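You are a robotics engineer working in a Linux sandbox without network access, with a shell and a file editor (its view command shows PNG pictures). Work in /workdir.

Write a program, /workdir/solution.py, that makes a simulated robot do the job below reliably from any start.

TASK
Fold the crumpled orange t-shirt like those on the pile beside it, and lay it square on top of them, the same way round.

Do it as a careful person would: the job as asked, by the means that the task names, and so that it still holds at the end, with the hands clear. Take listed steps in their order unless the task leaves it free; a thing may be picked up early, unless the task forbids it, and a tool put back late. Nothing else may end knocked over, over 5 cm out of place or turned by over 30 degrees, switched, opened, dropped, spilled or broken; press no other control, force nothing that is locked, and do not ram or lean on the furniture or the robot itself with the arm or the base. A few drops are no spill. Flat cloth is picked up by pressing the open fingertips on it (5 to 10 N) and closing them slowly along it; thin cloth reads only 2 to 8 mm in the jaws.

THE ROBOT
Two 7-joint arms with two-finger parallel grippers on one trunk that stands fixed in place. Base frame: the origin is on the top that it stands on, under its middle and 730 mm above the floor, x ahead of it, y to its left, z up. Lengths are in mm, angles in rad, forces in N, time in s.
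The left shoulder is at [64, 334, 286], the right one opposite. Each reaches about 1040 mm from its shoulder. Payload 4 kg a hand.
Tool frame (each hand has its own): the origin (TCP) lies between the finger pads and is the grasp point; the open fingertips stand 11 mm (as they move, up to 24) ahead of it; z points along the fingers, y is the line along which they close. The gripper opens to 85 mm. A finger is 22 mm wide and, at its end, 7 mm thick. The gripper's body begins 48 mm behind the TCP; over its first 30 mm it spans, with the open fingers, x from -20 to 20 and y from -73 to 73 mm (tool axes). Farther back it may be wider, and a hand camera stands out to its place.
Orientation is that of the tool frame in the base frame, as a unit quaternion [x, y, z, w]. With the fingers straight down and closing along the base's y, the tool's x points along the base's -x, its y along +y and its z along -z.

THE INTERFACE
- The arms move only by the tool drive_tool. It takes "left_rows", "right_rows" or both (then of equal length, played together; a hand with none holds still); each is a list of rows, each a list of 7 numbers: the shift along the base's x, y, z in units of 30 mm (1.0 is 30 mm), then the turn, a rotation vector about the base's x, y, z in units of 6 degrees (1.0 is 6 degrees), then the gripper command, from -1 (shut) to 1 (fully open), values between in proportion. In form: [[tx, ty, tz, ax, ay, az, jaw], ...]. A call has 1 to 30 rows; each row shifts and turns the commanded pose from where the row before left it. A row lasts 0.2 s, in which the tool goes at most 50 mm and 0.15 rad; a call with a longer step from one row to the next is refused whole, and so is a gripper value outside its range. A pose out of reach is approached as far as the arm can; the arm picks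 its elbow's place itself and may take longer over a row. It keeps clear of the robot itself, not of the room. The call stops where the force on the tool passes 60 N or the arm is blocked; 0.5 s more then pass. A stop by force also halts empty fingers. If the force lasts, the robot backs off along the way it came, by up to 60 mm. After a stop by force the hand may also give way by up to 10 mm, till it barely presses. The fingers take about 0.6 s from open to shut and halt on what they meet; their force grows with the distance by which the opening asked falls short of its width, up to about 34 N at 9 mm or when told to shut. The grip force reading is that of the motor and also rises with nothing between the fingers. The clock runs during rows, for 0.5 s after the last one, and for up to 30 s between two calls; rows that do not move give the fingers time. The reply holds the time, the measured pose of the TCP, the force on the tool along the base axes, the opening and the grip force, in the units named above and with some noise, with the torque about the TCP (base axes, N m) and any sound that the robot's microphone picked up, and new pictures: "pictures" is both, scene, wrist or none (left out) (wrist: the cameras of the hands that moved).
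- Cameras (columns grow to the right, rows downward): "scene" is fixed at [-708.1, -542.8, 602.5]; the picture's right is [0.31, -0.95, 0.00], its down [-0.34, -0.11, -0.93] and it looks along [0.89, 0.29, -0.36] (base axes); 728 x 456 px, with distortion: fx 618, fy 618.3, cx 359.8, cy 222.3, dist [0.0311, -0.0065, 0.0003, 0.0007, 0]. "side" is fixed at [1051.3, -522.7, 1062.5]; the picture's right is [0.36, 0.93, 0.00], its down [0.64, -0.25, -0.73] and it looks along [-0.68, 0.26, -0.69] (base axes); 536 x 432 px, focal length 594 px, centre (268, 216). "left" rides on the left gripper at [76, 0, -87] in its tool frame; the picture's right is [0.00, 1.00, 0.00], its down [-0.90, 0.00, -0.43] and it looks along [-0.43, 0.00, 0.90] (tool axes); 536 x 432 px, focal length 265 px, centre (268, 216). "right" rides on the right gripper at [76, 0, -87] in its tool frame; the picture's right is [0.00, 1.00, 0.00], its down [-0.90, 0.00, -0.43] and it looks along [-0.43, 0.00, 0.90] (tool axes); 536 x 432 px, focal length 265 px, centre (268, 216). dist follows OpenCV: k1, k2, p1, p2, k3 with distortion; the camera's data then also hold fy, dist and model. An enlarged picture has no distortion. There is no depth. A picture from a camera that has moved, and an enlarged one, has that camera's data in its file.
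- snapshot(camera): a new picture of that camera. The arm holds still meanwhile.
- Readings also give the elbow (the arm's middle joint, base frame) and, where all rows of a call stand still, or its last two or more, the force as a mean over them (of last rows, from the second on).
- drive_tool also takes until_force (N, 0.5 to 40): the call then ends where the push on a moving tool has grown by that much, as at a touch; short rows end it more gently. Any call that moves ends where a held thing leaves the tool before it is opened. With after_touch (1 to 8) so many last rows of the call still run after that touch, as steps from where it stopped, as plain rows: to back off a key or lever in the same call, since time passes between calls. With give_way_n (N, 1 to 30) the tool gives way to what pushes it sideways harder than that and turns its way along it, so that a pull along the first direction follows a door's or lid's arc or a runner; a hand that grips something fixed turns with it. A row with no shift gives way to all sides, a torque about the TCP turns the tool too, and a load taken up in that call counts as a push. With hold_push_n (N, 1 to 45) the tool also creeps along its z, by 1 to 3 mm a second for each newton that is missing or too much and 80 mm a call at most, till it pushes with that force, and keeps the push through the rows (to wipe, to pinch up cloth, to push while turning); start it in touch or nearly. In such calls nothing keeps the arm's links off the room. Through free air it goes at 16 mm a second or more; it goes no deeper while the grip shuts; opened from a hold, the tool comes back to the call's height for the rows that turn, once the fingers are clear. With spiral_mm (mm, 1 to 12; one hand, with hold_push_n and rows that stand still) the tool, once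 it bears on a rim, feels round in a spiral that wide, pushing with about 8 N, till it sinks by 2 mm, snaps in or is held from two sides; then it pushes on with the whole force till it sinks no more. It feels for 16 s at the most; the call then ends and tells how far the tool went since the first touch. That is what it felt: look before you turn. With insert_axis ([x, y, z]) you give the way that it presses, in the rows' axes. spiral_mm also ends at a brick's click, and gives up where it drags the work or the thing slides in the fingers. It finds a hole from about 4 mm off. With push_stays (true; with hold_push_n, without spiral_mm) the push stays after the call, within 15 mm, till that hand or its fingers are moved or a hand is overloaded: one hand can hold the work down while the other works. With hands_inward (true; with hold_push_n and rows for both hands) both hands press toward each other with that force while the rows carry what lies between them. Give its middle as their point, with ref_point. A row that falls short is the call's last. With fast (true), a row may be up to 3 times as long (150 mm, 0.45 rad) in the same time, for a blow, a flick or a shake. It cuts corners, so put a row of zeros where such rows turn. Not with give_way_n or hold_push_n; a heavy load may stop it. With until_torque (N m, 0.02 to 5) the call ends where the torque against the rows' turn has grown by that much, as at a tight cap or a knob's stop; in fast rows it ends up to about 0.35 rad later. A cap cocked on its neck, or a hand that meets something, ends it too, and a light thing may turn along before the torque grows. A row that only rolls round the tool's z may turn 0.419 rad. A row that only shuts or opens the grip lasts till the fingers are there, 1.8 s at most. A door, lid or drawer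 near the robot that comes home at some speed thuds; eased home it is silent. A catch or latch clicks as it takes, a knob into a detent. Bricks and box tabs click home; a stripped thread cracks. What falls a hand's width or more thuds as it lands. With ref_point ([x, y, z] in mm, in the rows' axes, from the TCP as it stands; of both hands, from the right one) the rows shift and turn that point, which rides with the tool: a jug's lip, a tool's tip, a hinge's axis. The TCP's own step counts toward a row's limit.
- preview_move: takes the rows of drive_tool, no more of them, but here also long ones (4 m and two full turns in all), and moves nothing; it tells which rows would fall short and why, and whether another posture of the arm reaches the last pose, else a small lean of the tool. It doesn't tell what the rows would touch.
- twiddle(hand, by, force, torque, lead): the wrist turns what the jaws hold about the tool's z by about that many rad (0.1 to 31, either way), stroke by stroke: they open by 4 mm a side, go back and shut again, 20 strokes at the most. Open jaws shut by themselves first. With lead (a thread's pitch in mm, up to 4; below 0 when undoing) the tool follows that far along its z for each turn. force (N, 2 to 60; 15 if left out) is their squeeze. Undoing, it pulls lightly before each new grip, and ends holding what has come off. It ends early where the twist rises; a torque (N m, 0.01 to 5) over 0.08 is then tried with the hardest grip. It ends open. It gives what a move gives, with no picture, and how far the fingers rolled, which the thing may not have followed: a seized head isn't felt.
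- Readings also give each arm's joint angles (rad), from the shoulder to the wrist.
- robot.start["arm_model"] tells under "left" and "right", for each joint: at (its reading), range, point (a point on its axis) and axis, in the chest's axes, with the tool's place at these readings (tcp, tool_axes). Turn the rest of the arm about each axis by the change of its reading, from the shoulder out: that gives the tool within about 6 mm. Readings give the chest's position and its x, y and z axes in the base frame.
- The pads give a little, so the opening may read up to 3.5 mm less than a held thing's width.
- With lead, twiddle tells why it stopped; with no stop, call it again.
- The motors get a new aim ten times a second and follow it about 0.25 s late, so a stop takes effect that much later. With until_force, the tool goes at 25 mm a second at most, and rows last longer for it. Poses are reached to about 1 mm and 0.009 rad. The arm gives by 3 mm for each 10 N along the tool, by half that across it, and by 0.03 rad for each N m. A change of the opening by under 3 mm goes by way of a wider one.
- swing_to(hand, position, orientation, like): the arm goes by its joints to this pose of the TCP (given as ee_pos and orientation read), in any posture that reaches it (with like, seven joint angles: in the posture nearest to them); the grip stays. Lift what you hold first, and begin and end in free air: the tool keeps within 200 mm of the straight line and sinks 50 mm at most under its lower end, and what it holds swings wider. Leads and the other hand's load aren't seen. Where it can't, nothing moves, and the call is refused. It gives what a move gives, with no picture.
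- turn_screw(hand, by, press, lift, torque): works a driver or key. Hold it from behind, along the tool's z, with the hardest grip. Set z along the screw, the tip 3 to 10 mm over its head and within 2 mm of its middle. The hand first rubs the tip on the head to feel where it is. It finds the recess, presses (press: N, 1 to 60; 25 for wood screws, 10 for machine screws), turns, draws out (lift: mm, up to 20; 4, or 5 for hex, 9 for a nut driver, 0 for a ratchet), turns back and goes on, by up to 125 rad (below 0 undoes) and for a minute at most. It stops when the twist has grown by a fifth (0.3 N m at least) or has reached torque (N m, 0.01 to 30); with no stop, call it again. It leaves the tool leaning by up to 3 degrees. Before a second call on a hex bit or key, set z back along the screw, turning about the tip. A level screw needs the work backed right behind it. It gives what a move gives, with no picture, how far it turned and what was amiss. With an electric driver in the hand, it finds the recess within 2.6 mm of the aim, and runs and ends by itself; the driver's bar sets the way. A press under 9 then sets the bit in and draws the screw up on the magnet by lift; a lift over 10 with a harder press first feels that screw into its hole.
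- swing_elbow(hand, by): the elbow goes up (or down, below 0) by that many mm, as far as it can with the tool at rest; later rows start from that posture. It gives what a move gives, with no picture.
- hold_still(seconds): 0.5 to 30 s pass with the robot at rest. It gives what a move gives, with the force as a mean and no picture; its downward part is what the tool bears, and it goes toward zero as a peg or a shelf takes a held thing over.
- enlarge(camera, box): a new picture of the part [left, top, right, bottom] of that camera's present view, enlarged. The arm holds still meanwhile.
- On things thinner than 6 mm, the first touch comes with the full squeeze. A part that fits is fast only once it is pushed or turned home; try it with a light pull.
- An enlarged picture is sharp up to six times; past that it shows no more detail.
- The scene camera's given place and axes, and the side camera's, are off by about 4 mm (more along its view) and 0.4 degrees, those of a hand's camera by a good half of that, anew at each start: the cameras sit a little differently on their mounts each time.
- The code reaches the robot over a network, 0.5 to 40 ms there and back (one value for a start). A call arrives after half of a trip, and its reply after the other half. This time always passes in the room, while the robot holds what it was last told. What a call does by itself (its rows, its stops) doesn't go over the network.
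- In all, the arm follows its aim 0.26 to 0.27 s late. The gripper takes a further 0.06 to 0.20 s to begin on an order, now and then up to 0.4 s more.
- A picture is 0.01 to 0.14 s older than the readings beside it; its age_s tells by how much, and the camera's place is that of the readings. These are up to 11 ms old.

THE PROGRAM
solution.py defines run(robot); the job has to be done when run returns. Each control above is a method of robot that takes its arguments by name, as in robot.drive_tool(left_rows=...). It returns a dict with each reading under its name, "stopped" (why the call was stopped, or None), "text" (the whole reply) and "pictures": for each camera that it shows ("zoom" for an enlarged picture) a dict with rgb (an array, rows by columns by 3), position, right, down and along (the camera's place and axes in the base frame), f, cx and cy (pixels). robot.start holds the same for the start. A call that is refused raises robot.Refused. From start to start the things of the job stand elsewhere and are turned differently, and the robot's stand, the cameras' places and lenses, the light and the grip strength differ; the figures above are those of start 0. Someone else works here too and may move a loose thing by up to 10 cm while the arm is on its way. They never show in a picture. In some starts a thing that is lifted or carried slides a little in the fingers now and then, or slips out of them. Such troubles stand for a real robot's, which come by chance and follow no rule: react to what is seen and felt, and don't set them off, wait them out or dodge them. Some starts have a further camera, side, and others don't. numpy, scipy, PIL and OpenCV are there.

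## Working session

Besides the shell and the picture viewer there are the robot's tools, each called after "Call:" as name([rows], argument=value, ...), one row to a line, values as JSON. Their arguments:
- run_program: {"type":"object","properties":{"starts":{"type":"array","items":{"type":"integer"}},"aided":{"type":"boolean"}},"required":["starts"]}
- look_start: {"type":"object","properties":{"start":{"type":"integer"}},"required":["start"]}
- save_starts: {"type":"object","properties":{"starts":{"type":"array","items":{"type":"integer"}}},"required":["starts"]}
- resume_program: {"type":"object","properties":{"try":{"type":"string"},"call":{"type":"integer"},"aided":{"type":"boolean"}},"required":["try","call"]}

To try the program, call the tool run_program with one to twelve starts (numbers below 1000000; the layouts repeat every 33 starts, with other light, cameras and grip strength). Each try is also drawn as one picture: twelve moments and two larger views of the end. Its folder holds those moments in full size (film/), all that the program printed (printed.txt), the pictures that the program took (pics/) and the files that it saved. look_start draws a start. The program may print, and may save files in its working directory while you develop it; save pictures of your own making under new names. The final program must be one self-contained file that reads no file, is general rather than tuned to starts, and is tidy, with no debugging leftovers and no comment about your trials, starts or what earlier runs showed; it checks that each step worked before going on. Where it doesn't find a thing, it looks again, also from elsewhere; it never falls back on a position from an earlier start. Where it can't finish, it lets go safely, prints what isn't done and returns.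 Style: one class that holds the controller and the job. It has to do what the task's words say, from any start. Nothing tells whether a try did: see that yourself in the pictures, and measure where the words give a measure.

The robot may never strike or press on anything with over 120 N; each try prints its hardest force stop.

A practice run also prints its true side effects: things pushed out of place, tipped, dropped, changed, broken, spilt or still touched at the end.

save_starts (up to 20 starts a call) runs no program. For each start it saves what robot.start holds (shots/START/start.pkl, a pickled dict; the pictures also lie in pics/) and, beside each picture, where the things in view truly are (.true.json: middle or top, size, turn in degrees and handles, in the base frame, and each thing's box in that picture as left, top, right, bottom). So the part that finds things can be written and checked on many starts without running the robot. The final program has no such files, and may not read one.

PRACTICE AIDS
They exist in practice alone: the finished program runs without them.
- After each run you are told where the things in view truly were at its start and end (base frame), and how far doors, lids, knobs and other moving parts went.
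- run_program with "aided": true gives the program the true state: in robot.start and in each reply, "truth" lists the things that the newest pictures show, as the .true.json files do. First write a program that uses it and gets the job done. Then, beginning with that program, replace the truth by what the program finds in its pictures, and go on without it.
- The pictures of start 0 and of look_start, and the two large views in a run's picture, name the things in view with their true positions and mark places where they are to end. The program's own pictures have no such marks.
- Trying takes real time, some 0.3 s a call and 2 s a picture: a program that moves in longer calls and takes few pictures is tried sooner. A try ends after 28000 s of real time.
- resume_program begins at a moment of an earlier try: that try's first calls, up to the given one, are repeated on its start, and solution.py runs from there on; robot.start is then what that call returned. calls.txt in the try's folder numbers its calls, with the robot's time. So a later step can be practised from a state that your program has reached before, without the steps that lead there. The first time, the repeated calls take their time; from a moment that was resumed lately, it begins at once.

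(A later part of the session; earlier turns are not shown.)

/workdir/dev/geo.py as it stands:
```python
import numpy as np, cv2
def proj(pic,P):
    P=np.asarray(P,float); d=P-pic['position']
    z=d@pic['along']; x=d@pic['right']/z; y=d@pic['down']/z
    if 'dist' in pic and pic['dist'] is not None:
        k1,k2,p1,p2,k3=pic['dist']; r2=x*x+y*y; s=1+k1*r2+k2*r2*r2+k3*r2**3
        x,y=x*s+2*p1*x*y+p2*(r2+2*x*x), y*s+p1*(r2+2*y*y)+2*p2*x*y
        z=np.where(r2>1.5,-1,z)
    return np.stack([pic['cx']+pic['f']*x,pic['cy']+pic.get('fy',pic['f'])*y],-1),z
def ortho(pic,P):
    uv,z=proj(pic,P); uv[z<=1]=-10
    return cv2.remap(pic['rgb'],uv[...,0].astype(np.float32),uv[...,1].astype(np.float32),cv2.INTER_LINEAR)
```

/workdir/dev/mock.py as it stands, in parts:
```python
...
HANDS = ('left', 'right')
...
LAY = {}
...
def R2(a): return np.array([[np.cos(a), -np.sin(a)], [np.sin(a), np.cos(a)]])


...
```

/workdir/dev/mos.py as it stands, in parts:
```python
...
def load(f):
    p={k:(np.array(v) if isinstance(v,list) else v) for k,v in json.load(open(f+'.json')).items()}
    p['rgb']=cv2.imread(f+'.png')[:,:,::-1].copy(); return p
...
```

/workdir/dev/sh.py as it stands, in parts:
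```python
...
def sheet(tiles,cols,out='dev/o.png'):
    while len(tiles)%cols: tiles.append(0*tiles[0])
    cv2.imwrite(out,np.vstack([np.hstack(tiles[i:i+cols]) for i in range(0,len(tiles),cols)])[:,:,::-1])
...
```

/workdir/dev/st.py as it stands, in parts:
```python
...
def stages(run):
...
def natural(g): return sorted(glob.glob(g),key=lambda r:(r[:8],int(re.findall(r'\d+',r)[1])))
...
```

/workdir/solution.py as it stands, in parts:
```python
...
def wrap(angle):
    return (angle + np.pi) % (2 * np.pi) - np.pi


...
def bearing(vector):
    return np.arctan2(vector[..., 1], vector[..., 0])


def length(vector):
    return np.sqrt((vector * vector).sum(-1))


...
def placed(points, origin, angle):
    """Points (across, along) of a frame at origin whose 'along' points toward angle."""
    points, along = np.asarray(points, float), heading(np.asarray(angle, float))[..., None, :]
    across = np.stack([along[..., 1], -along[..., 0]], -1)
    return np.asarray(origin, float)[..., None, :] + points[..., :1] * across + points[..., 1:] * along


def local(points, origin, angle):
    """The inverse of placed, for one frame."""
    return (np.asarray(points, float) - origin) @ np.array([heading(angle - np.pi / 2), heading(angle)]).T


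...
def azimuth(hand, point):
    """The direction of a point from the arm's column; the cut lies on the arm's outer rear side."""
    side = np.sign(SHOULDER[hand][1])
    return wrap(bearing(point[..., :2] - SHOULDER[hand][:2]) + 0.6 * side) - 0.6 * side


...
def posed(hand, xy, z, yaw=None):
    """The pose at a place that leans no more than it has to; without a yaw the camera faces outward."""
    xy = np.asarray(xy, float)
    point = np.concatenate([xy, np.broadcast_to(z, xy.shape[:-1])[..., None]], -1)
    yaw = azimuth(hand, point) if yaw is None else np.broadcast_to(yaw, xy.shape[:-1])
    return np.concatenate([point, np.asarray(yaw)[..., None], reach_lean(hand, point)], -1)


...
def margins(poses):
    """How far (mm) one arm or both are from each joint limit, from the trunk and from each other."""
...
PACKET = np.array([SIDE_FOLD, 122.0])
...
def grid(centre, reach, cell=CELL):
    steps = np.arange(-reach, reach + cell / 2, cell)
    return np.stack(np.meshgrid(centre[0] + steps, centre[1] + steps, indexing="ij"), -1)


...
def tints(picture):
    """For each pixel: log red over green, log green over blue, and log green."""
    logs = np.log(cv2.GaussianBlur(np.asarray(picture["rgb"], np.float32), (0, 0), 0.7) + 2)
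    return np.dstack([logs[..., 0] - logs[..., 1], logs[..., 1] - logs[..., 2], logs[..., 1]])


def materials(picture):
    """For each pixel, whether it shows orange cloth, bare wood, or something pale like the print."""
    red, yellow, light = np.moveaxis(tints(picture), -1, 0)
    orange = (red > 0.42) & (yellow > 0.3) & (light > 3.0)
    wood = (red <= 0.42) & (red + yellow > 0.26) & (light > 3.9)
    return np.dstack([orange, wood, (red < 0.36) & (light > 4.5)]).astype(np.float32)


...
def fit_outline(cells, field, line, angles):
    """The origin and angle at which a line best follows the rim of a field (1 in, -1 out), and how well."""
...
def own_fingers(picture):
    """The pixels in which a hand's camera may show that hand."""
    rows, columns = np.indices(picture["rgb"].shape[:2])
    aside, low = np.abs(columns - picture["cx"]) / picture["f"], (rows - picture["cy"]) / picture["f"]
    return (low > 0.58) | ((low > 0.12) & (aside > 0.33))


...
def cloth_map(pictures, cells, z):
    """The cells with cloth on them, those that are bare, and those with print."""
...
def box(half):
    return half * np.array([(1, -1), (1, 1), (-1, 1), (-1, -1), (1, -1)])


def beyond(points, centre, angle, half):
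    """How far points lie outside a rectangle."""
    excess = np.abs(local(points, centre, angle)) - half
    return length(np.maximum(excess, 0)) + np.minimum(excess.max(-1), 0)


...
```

```bash
cd /workdir && cat > dev/t7.py <<'E'
import sys; sys.path.insert(0,'dev')
import importlib.util, numpy as np, itertools
from mock import LAY,R2
spec=importlib.util.spec_from_file_location('S','solution.py'); S=importlib.util.module_from_spec(spec); spec.loader.exec_module(S)
from S import *
E
cat > dev/t7.py <<'E'
import sys; sys.path.insert(0,'dev'); sys.path.insert(0,'.')
import numpy as np, itertools
from mock import LAY,R2
from solution import *
seen={}
for s,l in sorted(LAY.items()): seen.setdefault(l,[]).append(s)
for (x,y,a),ss in seen.items():
    a=np.radians(a); pile=(np.array([0,0.])-(x,y))@R2(a); ang=-a+np.pi
    def test(stations,turn):
        best=None
        for order in ((0,1),(1,0)):
            for flips in itertools.product((0,np.pi),repeat=2):
                c=[];ln=0
                for st,z in stations:
                    xy=placed(st,pile,ang); poses={}
                    for h,i,f in zip(HANDS,order,flips):
                        yaw=ang+turn+f; yaw=azimuth(h,xy[i])+wrap(yaw-azimuth(h,xy[i]))
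                        poses[h]=posed(h,xy[i],z,yaw); ln=max(ln,length(poses[h][4:]))
                    m=margins(poses); c.append((m.min(),m.argmin()))
                r=(round(min(c)[0]),int(min(c)[1]),order,round(ln,2),[round(v[0]) for v in c])
                if best is None or r[0]>best[0]: best=r
        return best
    print(ss,'pile',pile.round(),np.degrees(wrap(ang)).round())
    for sd in (1,-1):
        print('   H',sd,test([([(sd*u,-105),(sd*u,88)],z) for u,z in ((72,470),(-107,290),(0,190),(107,95))],0))
    print('   D  ',test([([(-88,v),(88,v)],z) for v,z in ((-122,300),(-20,200),(85,100))],np.pi/2))
E
python3 dev/t7.py
```

```text
[0] pile [425.  -4.] 135.0
   H 1 (43, 18, (1, 0), np.float64(0.29), [43, 46, 46, 46])
   H -1 (45, 43, (1, 0), np.float64(0.04), [49, 45, 46, 46])
   D   (28, 42, (1, 0), np.float64(0.07), [28, 29, 29])
[1] pile [322. 672.] -135.0
   H 1 (-7, 27, (0, 1), np.float64(1.68), [7, 41, 43, -7])
   H -1 (-1, 28, (0, 1), np.float64(1.57), [16, -1, 43, 41])
   D   (-67, 18, (1, 0), np.float64(1.58), [-67, 22, 41])
[2, 6, 18, 21, 25, 26, 30] pile [303. 248.] -180.0
   H 1 (21, 36, (0, 1), np.float64(0.52), [35, 21, 21, 41])
   H -1 (29, 43, (1, 0), np.float64(0.47), [29, 34, 32, 41])
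   D   (29, 42, (1, 0), np.float64(0.34), [34, 29, 37])
[3, 13] pile [ 814. -251.] 135.0
   H 1 (41, 0, (1, 0), np.float64(1.1), [42, 42, 42, 41])
   H -1 (41, 18, (1, 0), np.float64(1.02), [41, 41, 42, 41])
   D   (-29, 0, (0, 1), np.float64(1.58), [-29, -6, 3])
[4, 5, 8, 9, 10, 12, 14, 16, 20, 22, 28, 31, 32] pile [403. 247.] -180.0
   H 1 (23, 46, (1, 0), np.float64(0.82), [23, 34, 28, 23])
   H -1 (20, 38, (0, 1), np.float64(0.36), [33, 27, 20, 50])
   D   (42, 18, (1, 0), np.float64(0.21), [42, 67, 44])
[7] pile [-148.  203.] -90.0
   H 1 (-61, 27, (0, 1), np.float64(0.15), [-61, -7, -37, -7])
   H -1 (-37, 27, (0, 1), np.float64(0.58), [-35, -12, -37, -9])
   D   (-3, 27, (1, 0), np.float64(0.19), [-2, 25, -3])
[11] pile [503. 247.] -180.0
   H 1 (15, 43, (1, 0), np.float64(1.0), [16, 15, 16, 21])
   H -1 (8, 46, (1, 0), np.float64(0.81), [8, 19, 16, 31])
   D   (42, 18, (1, 0), np.float64(0.43), [42, 42, 66])
[15] pile [ 743. -322.] 135.0
   H 1 (41, 0, (1, 0), np.float64(1.03), [41, 42, 42, 41])
   H -1 (41, 0, (1, 0), np.float64(1.02), [41, 42, 42, 41])
   D   (-30, 0, (0, 1), np.float64(1.58), [-30, 20, 26])
[17] pile [496. -75.] 135.0
   H 1 (43, 18, (1, 0), np.float64(0.37), [43, 46, 46, 46])
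   H -1 (42, 43, (1, 0), np.float64(0.12), [46, 42, 46, 46])
   D   (29, 42, (1, 0), np.float64(0.36), [32, 29, 29])
[19] pile [ 743. -251.] 135.0
   H 1 (41, 18, (1, 0), np.float64(0.91), [42, 42, 42, 41])
   H -1 (42, 0, (1, 0), np.float64(0.87), [42, 42, 42, 42])
   D   (9, 0, (1, 0), np.float64(1.58), [9, 37, 29])
[23] pile [181. 530.] -135.0
   H 1 (-8, 27, (1, 0), np.float64(1.67), [24, -7, 5, -8])
   H -1 (-15, 36, (0, 1), np.float64(0.81), [-12, -15, -2, 33])
   D   (21, 32, (1, 0), np.float64(1.01), [41, 42, 21])
[24] pile [389.  31.] 135.0
   H 1 (42, 18, (1, 0), np.float64(0.26), [42, 46, 46, 46])
   H -1 (46, 43, (1, 0), np.float64(0.03), [47, 46, 46, 46])
   D   (29, 42, (1, 0), np.float64(0.0), [29, 29, 29])
[27] pile [460. -39.] 135.0
   H 1 (43, 18, (1, 0), np.float64(0.32), [43, 46, 46, 46])
   H -1 (44, 43, (1, 0), np.float64(0.05), [52, 44, 46, 46])
   D   (28, 42, (1, 0), np.float64(0.21), [28, 29, 29])
[29] pile [ 672. -181.] 135.0
   H 1 (41, 18, (1, 0), np.float64(0.72), [42, 42, 41, 41])
   H -1 (41, 0, (1, 0), np.float64(0.61), [42, 42, 41, 42])
   D   (42, 0, (1, 0), np.float64(1.03), [42, 42, 42])
```

```bash
cd /workdir && cat > dev/t8.py <<'E'
import sys,glob; sys.path.insert(0,'dev'); sys.path.insert(0,'.')
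import numpy as np,cv2
from solution import *
from mos import load
from sh import sheet
tiles=[]
for s in (8,31,4,14):
    fs=[f for f in sorted(glob.glob(f'runs/011_start{s}/pics/0*.png')) if '/000_' not in f and ('left' in f or 'right' in f)][:4]
    P=[]
    for f in fs:
        p=load(f[:-4]); p['materials']=materials(p)*~own_fingers(p)[...,None]; p['light']=tints(p)[...,2].copy(); P.append(p)
    cells=grid((300,0),900); cloth,bare,pr=cloth_map(P,cells,60.)
    field=cloth*1.-bare
    c,a,sc=fit_outline(cells,field,box(PACKET),np.arange(0,np.pi,.13)); print(s,c,a,sc,(pr&(beyond(cells,c,a,PACKET)<0)).sum())
    im=np.dstack([cloth*200,bare*120+pr*255,pr*255]).clip(0,255).astype(np.uint8)[::-1,::-1][200:632,100:636]
    tiles+= [P[0]['rgb'],P[2]['rgb'],(P[0]['materials']*255).astype(np.uint8),im]
sheet(tiles,4)
E
python3 dev/t8.py
```

```text
8 [397.40783242 252.03934251] 0.10916994565811056 0.40975328659017884 594
31 [399.02760151 253.34803081] 0.11599851304510622 0.4136946597218252 610
4 [414.99772791 245.87796387] -0.07292407104637233 0.40425061774358406 592
14 [413.37611494 240.33841659] -0.0819551872650055 0.4100111681434914 625
```

View /workdir/dev/o.png

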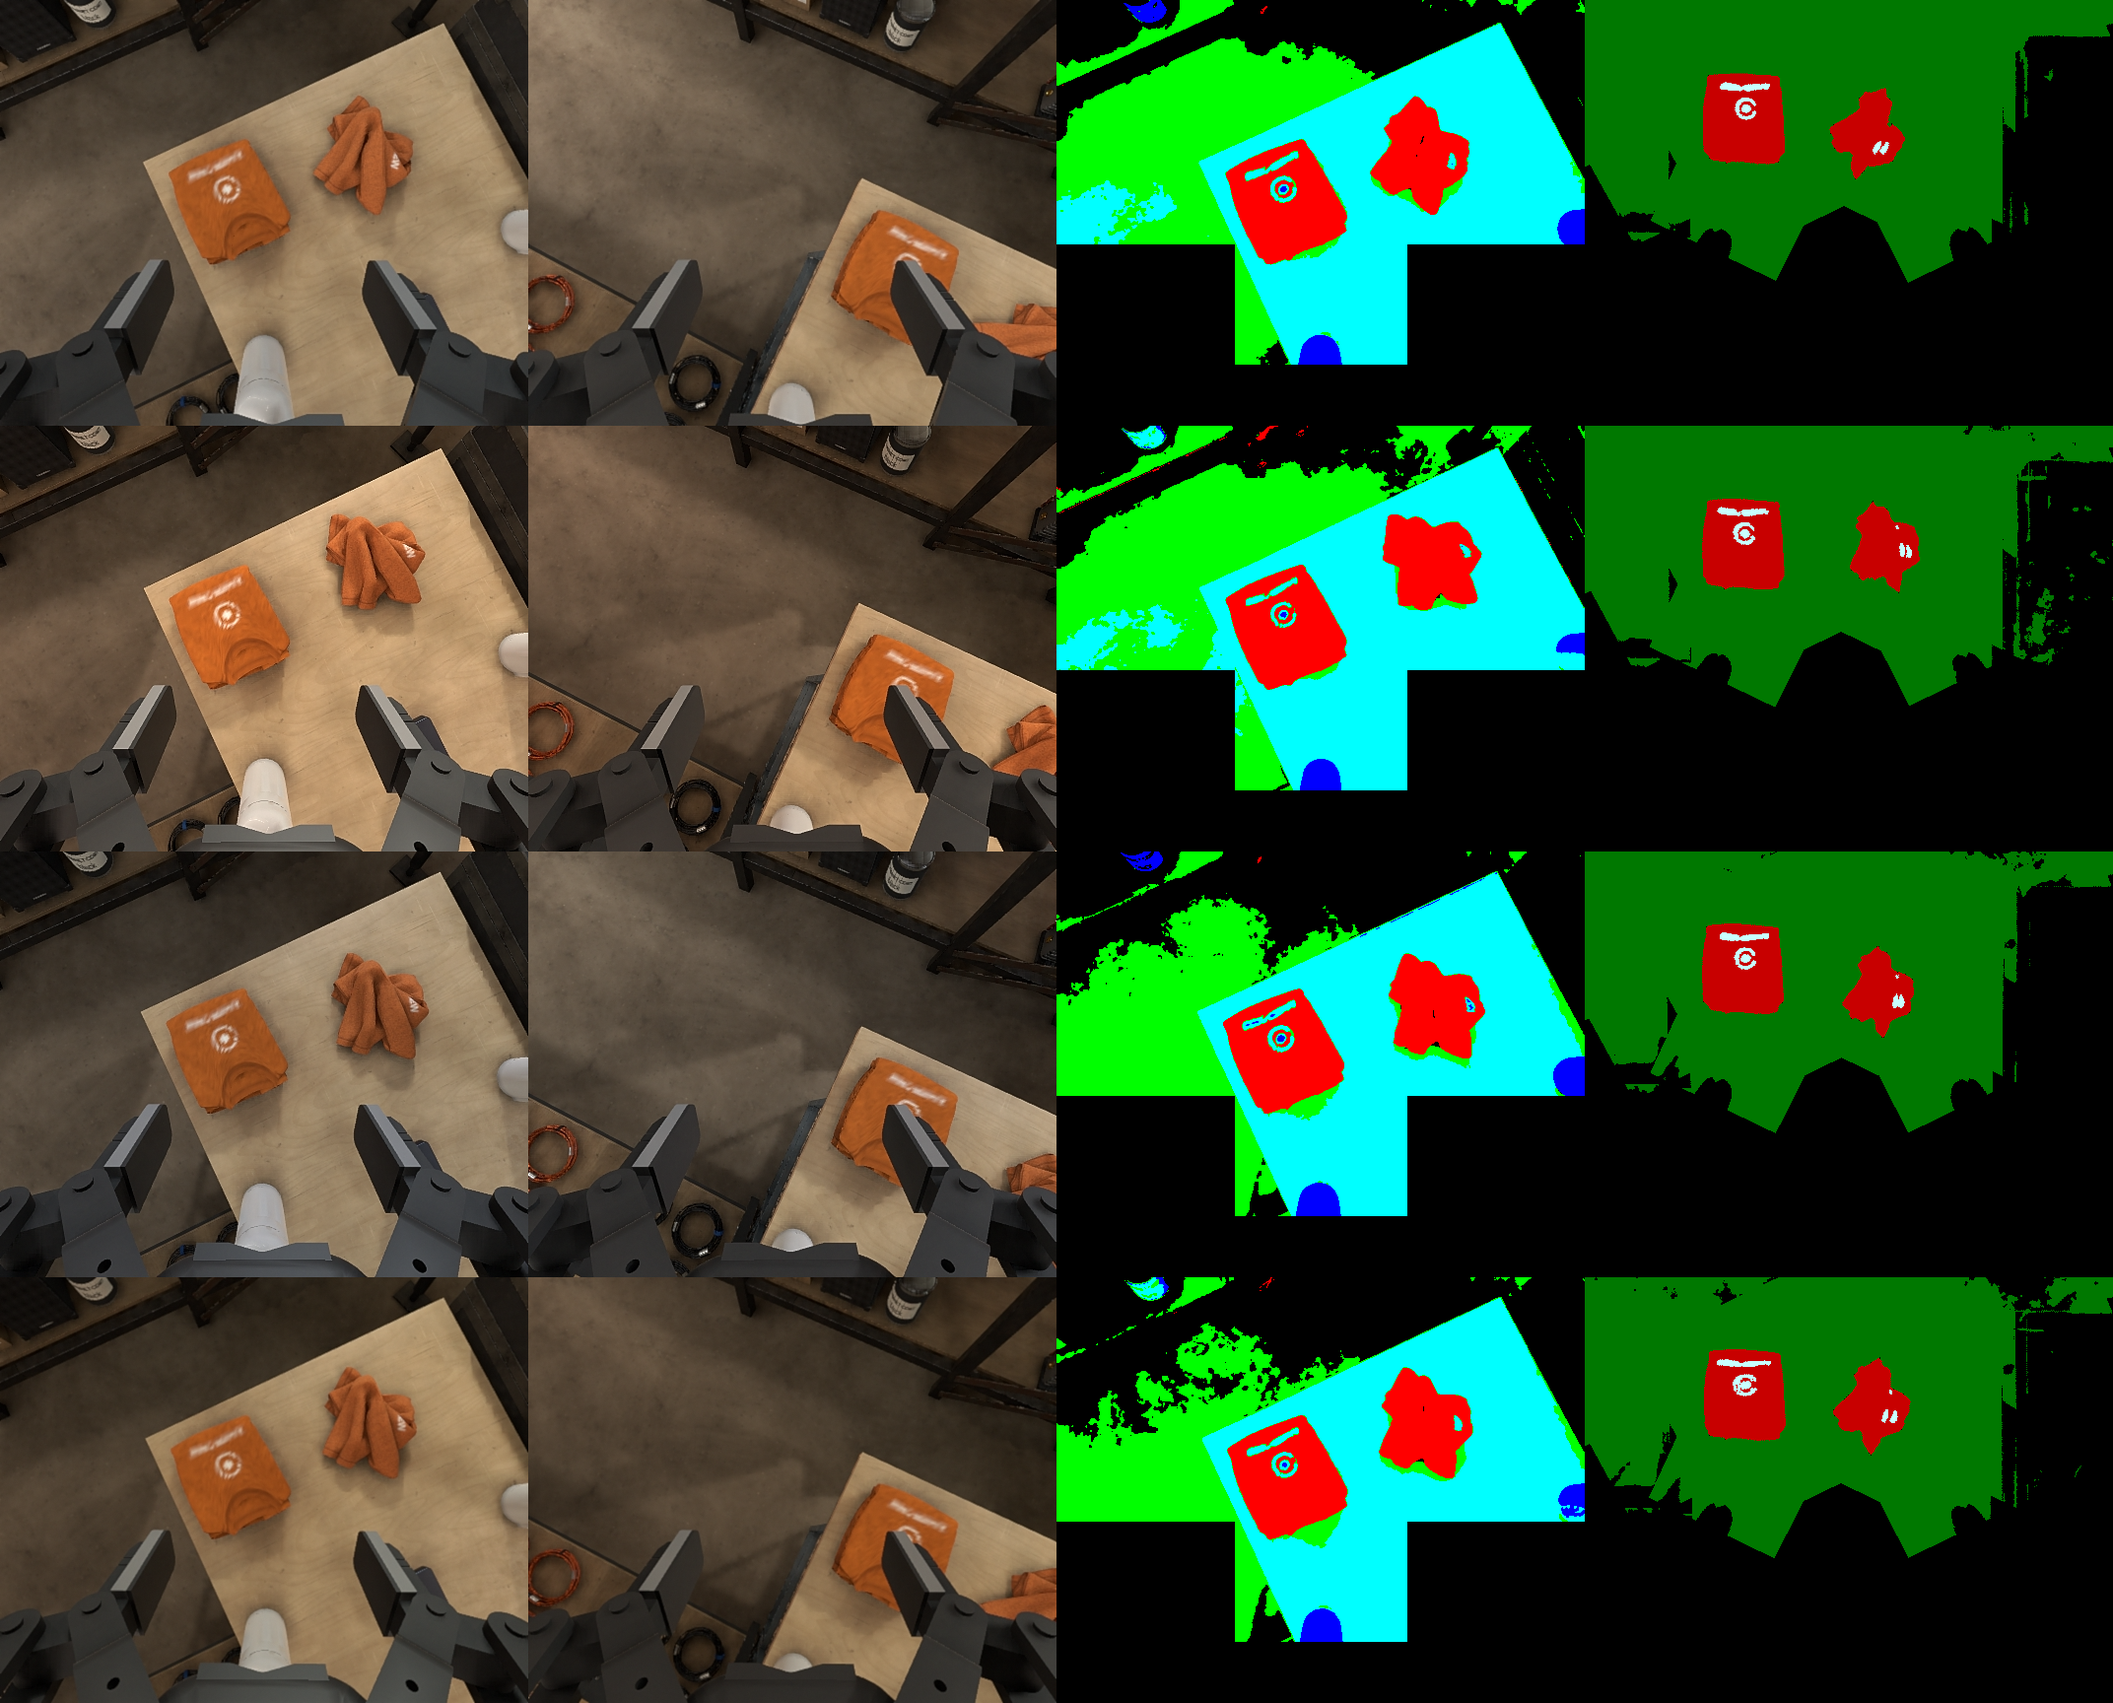

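```bash
cd /workdir && mkdir -p old/src011 && cp src/*.py dev/e7.py old/src011/ && cat > dev/t9.py <<'E'
import sys,glob; sys.path.insert(0,'dev'); sys.path.insert(0,'.')
import numpy as np,cv2
from solution import *
from mos import load
from sh import sheet
from st import stages,natural
def prep(f):
    p=load(f[:-4]); p['materials']=materials(p)*~own_fingers(p)[...,None]; p['light']=tints(p)[...,2].copy(); return p
def find_print(cells, printed):
    radius = length(grid((0, 0), 40))
    rings = ((radius < 11) | (np.abs(radius - 27) < 5)).astype(np.float32)
    rings -= rings.mean()
    match = cv2.filter2D(printed.astype(np.float32), -1, rings) / (rings * rings).sum()
    emblem = cells[match >= 0.9 * match.max()].mean(0)
    words = cells[printed & (np.abs(length(cells - emblem) - 72) < 32)]
    if len(words) < 30: return emblem, 0., 0.
    along = np.linalg.svd(words - words.mean(0), full_matrices=False)[2][1]
    return emblem, bearing(along * np.sign(along @ (emblem - words.mean(0)))), match.max(), local(words.mean(0),emblem,bearing(along * np.sign(along @ (emblem - words.mean(0)))))
if __name__=='__main__':
  np.set_printoptions(precision=2,suppress=True)
  tiles=[]
  for run in natural('runs/011_*'):
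    fs=[f for f in sorted(glob.glob(run+'/pics/0*.png')) if '/000_' not in f and ('left' in f or 'right' in f)]
    print(run,[l for l in open(run+'/log.txt') if l.startswith('pile')][:1][0][:60] if 'pile [' in open(run+'/log.txt').read() else '')
    for f in fs[:10]:
        p=prep(f); cells=grid((400,100),450); r=find_print(cells,cloth_map([p],cells,61.)[2])
        if r[2]>0: print('   ',f[-13:],np.round(p['position']),*[np.round(v,2) for v in r])
    S=stages(run)
    if 'end' in S:
        p=prep(S['end'][0][0]); t=tints(p); tiles+=[p['rgb'],np.dstack([np.clip((t[...,1]-.3)*200,0,255)]*3).astype(np.uint8)]
  sheet(tiles,4)
E
python3 dev/t9.py | head -70
```

```text
runs/011_start4 pile [391.77 247.01] 3.0790796506324947 57.0 {'name': 'folde
    /005_left.png [317. 206. 611.] [430.   243.21] -3.14 0.5 [  3.5  -54.39]
    005_right.png [ 316. -206.  613.] [429.  239.5] 3.14 0.49 [  9.88 -54.96]
    /007_left.png [ 62. 115. 603.] [427.19 237.19] 3.14 0.48 [  5.35 -56.36]
    /009_left.png [352. 257. 439.] [428.75 242.5 ] 3.14 0.5 [  3.53 -55.2 ]
    /010_left.png [353. 421. 534.] [427.5  246.25] 3.14 0.48 [  0.94 -54.53]
runs/011_start5 pile [416.41 247.24] 3.060605781605698 59.0 {'name': 'folded
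    /005_left.png [316. 206. 612.] [428.5 244.5] 3.13 0.46 [  6.85 -54.1 ]
    005_right.png [ 316. -206.  613.] [430. 240.] 3.13 0.49 [ 11.   -54.77]
    /007_left.png [379. 258. 441.] [428. 244.] 3.14 0.47 [  3.8 -53.9]
    /008_left.png [354. 424. 534.] [426. 247.] 3.14 0.45 [  1.39 -54.09]
runs/011_start8 
    /005_left.png [316. 207. 612.] [426.5 240.5] 3.13 0.52 [  5.58 -54.3 ]
    005_right.png [ 316. -206.  612.] [424.5 239. ] 3.13 0.5 [  9.4 -54.7]
    /007_left.png [ 65. 116. 601.] [424.29 240.  ] -3.14 0.48 [  4.69 -56.28]
runs/011_start9 pile [416.41 243.06] 3.070033194614073 51.0 {'name': 'folded
    /005_left.png [317. 207. 612.] [429. 242.] 3.14 0.42 [  5.03 -54.08]
    005_right.png [ 315. -205.  612.] [428.75 235.  ] 3.14 0.36 [ 11.98 -54.33]
    /007_left.png [ 62. 115. 598.] [423.5 238. ] -3.14 0.4 [  6.12 -55.42]
    /009_left.png [350. 255. 438.] [428.75 242.5 ] 3.14 0.39 [  5.07 -53.28]
    /010_left.png [352. 421. 537.] [426.25 247.5 ] 3.14 0.39 [  0.94 -54.  ]
runs/011_start10 pile [391.35 239.13] 3.085799819614273 55.0 {'name': 'folded
    /005_left.png [317. 207. 612.] [429.29 240.  ] 3.14 0.58 [  3.76 -54.37]
    005_right.png [ 317. -206.  612.] [428.21 235.  ] 3.14 0.58 [  8.94 -54.38]
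    /007_left.png [354. 251. 440.] [427.81 240.31] 3.14 0.58 [  2.5  -54.94]
    007_right.png [ 352. -421.  535.] [ 381.88 -159.38] -2.4 0.17 [-45.45 -45.07]
    /008_left.png [353. 422. 535.] [427.5  243.75] 3.14 0.57 [  1.08 -54.98]
    008_right.png [ 366. -142.  492.] [427.5  234.29] 3.14 0.59 [  9.18 -54.81]
runs/011_start12 pile [407.03 253.66] -3.0726958705707696 43.0 {'name': 'fold
    /005_left.png [317. 207. 612.] [430.   241.79] 3.14 0.5 [  4.48 -53.94]
    005_right.png [ 317. -206.  612.] [424.  229.5] 3.14 0.46 [  9.61 -53.79]
    /007_left.png [351. 244. 439.] [428.21 242.5 ] 3.14 0.49 [  4.96 -53.61]
    /008_left.png [352. 422. 533.] [425.28 248.33] 3.14 0.49 [  1.36 -54.07]
runs/011_start14 pile [405.71 249.  ] -3.093564256156638 45.0 {'name': 'folde
    /005_left.png [316. 205. 613.] [428.5 238. ] 3.13 0.45 [  5.32 -53.64]
    005_right.png [ 316. -206.  612.] [426.25 246.25] 3.13 0.51 [ 10.22 -55.78]
    /007_left.png [ 62. 115. 602.] [418.75 235.  ] 3.14 0.4 [  5.56 -56.17]
    /009_left.png [346. 254. 441.] [427.92 239.58] 3.14 0.44 [  4.14 -53.92]
    /010_left.png [353. 420. 535.] [427.92 242.08] 3.14 0.44 [  0.23 -54.2 ]
runs/011_start16 pile [415.38 233.75] 3.0842488874954492 69.0 {'name': 'folde
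    /005_left.png [318. 206. 612.] [426.25 238.75] 3.13 0.47 [  6.05 -53.88]
    005_right.png [ 316. -206.  613.] [431.5 240.5] 3.14 0.55 [  9.09 -54.5 ]
    /007_left.png [376. 249. 439.] [426.25 237.5 ] 3.14 0.49 [  3.32 -54.44]
    /008_left.png [350. 418. 535.] [427.19 242.19] -3.14 0.45 [  1.56 -53.92]
runs/011_start20 pile [413.53 243.52] 3.07398986470358 55.0 {'name': 'folded 
    /005_left.png [316. 205. 612.] [428.75 241.25] -3.14 0.39 [  3.28 -54.71]
    005_right.png [ 317. -206.  612.] [425.42 240.42] 3.14 0.54 [  9.74 -54.75]
    /007_left.png [ 63. 116. 600.] [423.5 240.5] 3.14 0.39 [  5.66 -56.41]
    /009_left.png [376. 252. 442.] [429.  240.5] -3.13 0.4 [  4.3  -54.91]
    /010_left.png [352. 420. 534.] [431.25 243.75] -3.13 0.41 [  0.11 -54.55]
runs/011_start28 pile [389.57 245.51] 3.0732359479922504 53.0 {'name': 'folde
    /005_left.png [316. 205. 612.] [428.75 241.25] 3.14 0.4 [  5.47 -54.31]
    005_right.png [ 316. -207.  612.] [431.25 236.25] 3.13 0.48 [ 10.49 -53.83]
    /007_left.png [ 65. 114. 598.] [424.38 237.5 ] 3.14 0.38 [  5.69 -56.  ]
    /009_left.png [353. 254. 440.] [428.75 243.75] -3.14 0.41 [  2.33 -53.67]
    /010_left.png [354. 423. 532.] [426.88 247.5 ] -3.14 0.41 [  1.49 -54.6 ]
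runs/011_start31 
    /005_left.png [316. 206. 613.] [426.25 241.25] 3.14 0.42 [  6.24 -53.63]
    005_right.png [ 317. -206.  612.] [428.75 245.  ] 3.14 0.51 [ 10.23 -55.03]
    /007_left.png [ 62. 114. 602.] [424.38 240.  ] 3.14 0.4 [  7.52 -56.08]
runs/011_start32 pile [387.18 243.58] 3.0720455472223183 51.0 {'name': 'folde
    /005_left.png [317. 207. 613.] [431.  239.5] 3.14 0.48 [  5.48 -54.32]
    005_right.png [ 316. -207.  613.] [427.5 235. ] 3.13 0.47 [ 11.56 -54.11]
    /007_left.png [ 63. 114. 598.] [422.92 234.58] -3.14 0.47 [  6.11 -55.91]
    /009_left.png [348. 254. 440.] [430.42 240.42] 3.14 0.46 [  4.3  -54.17]
    /010_left.png [352. 422. 534.] [430.42 244.58] -3.14 0.49 [  1.5  -54.03]
```

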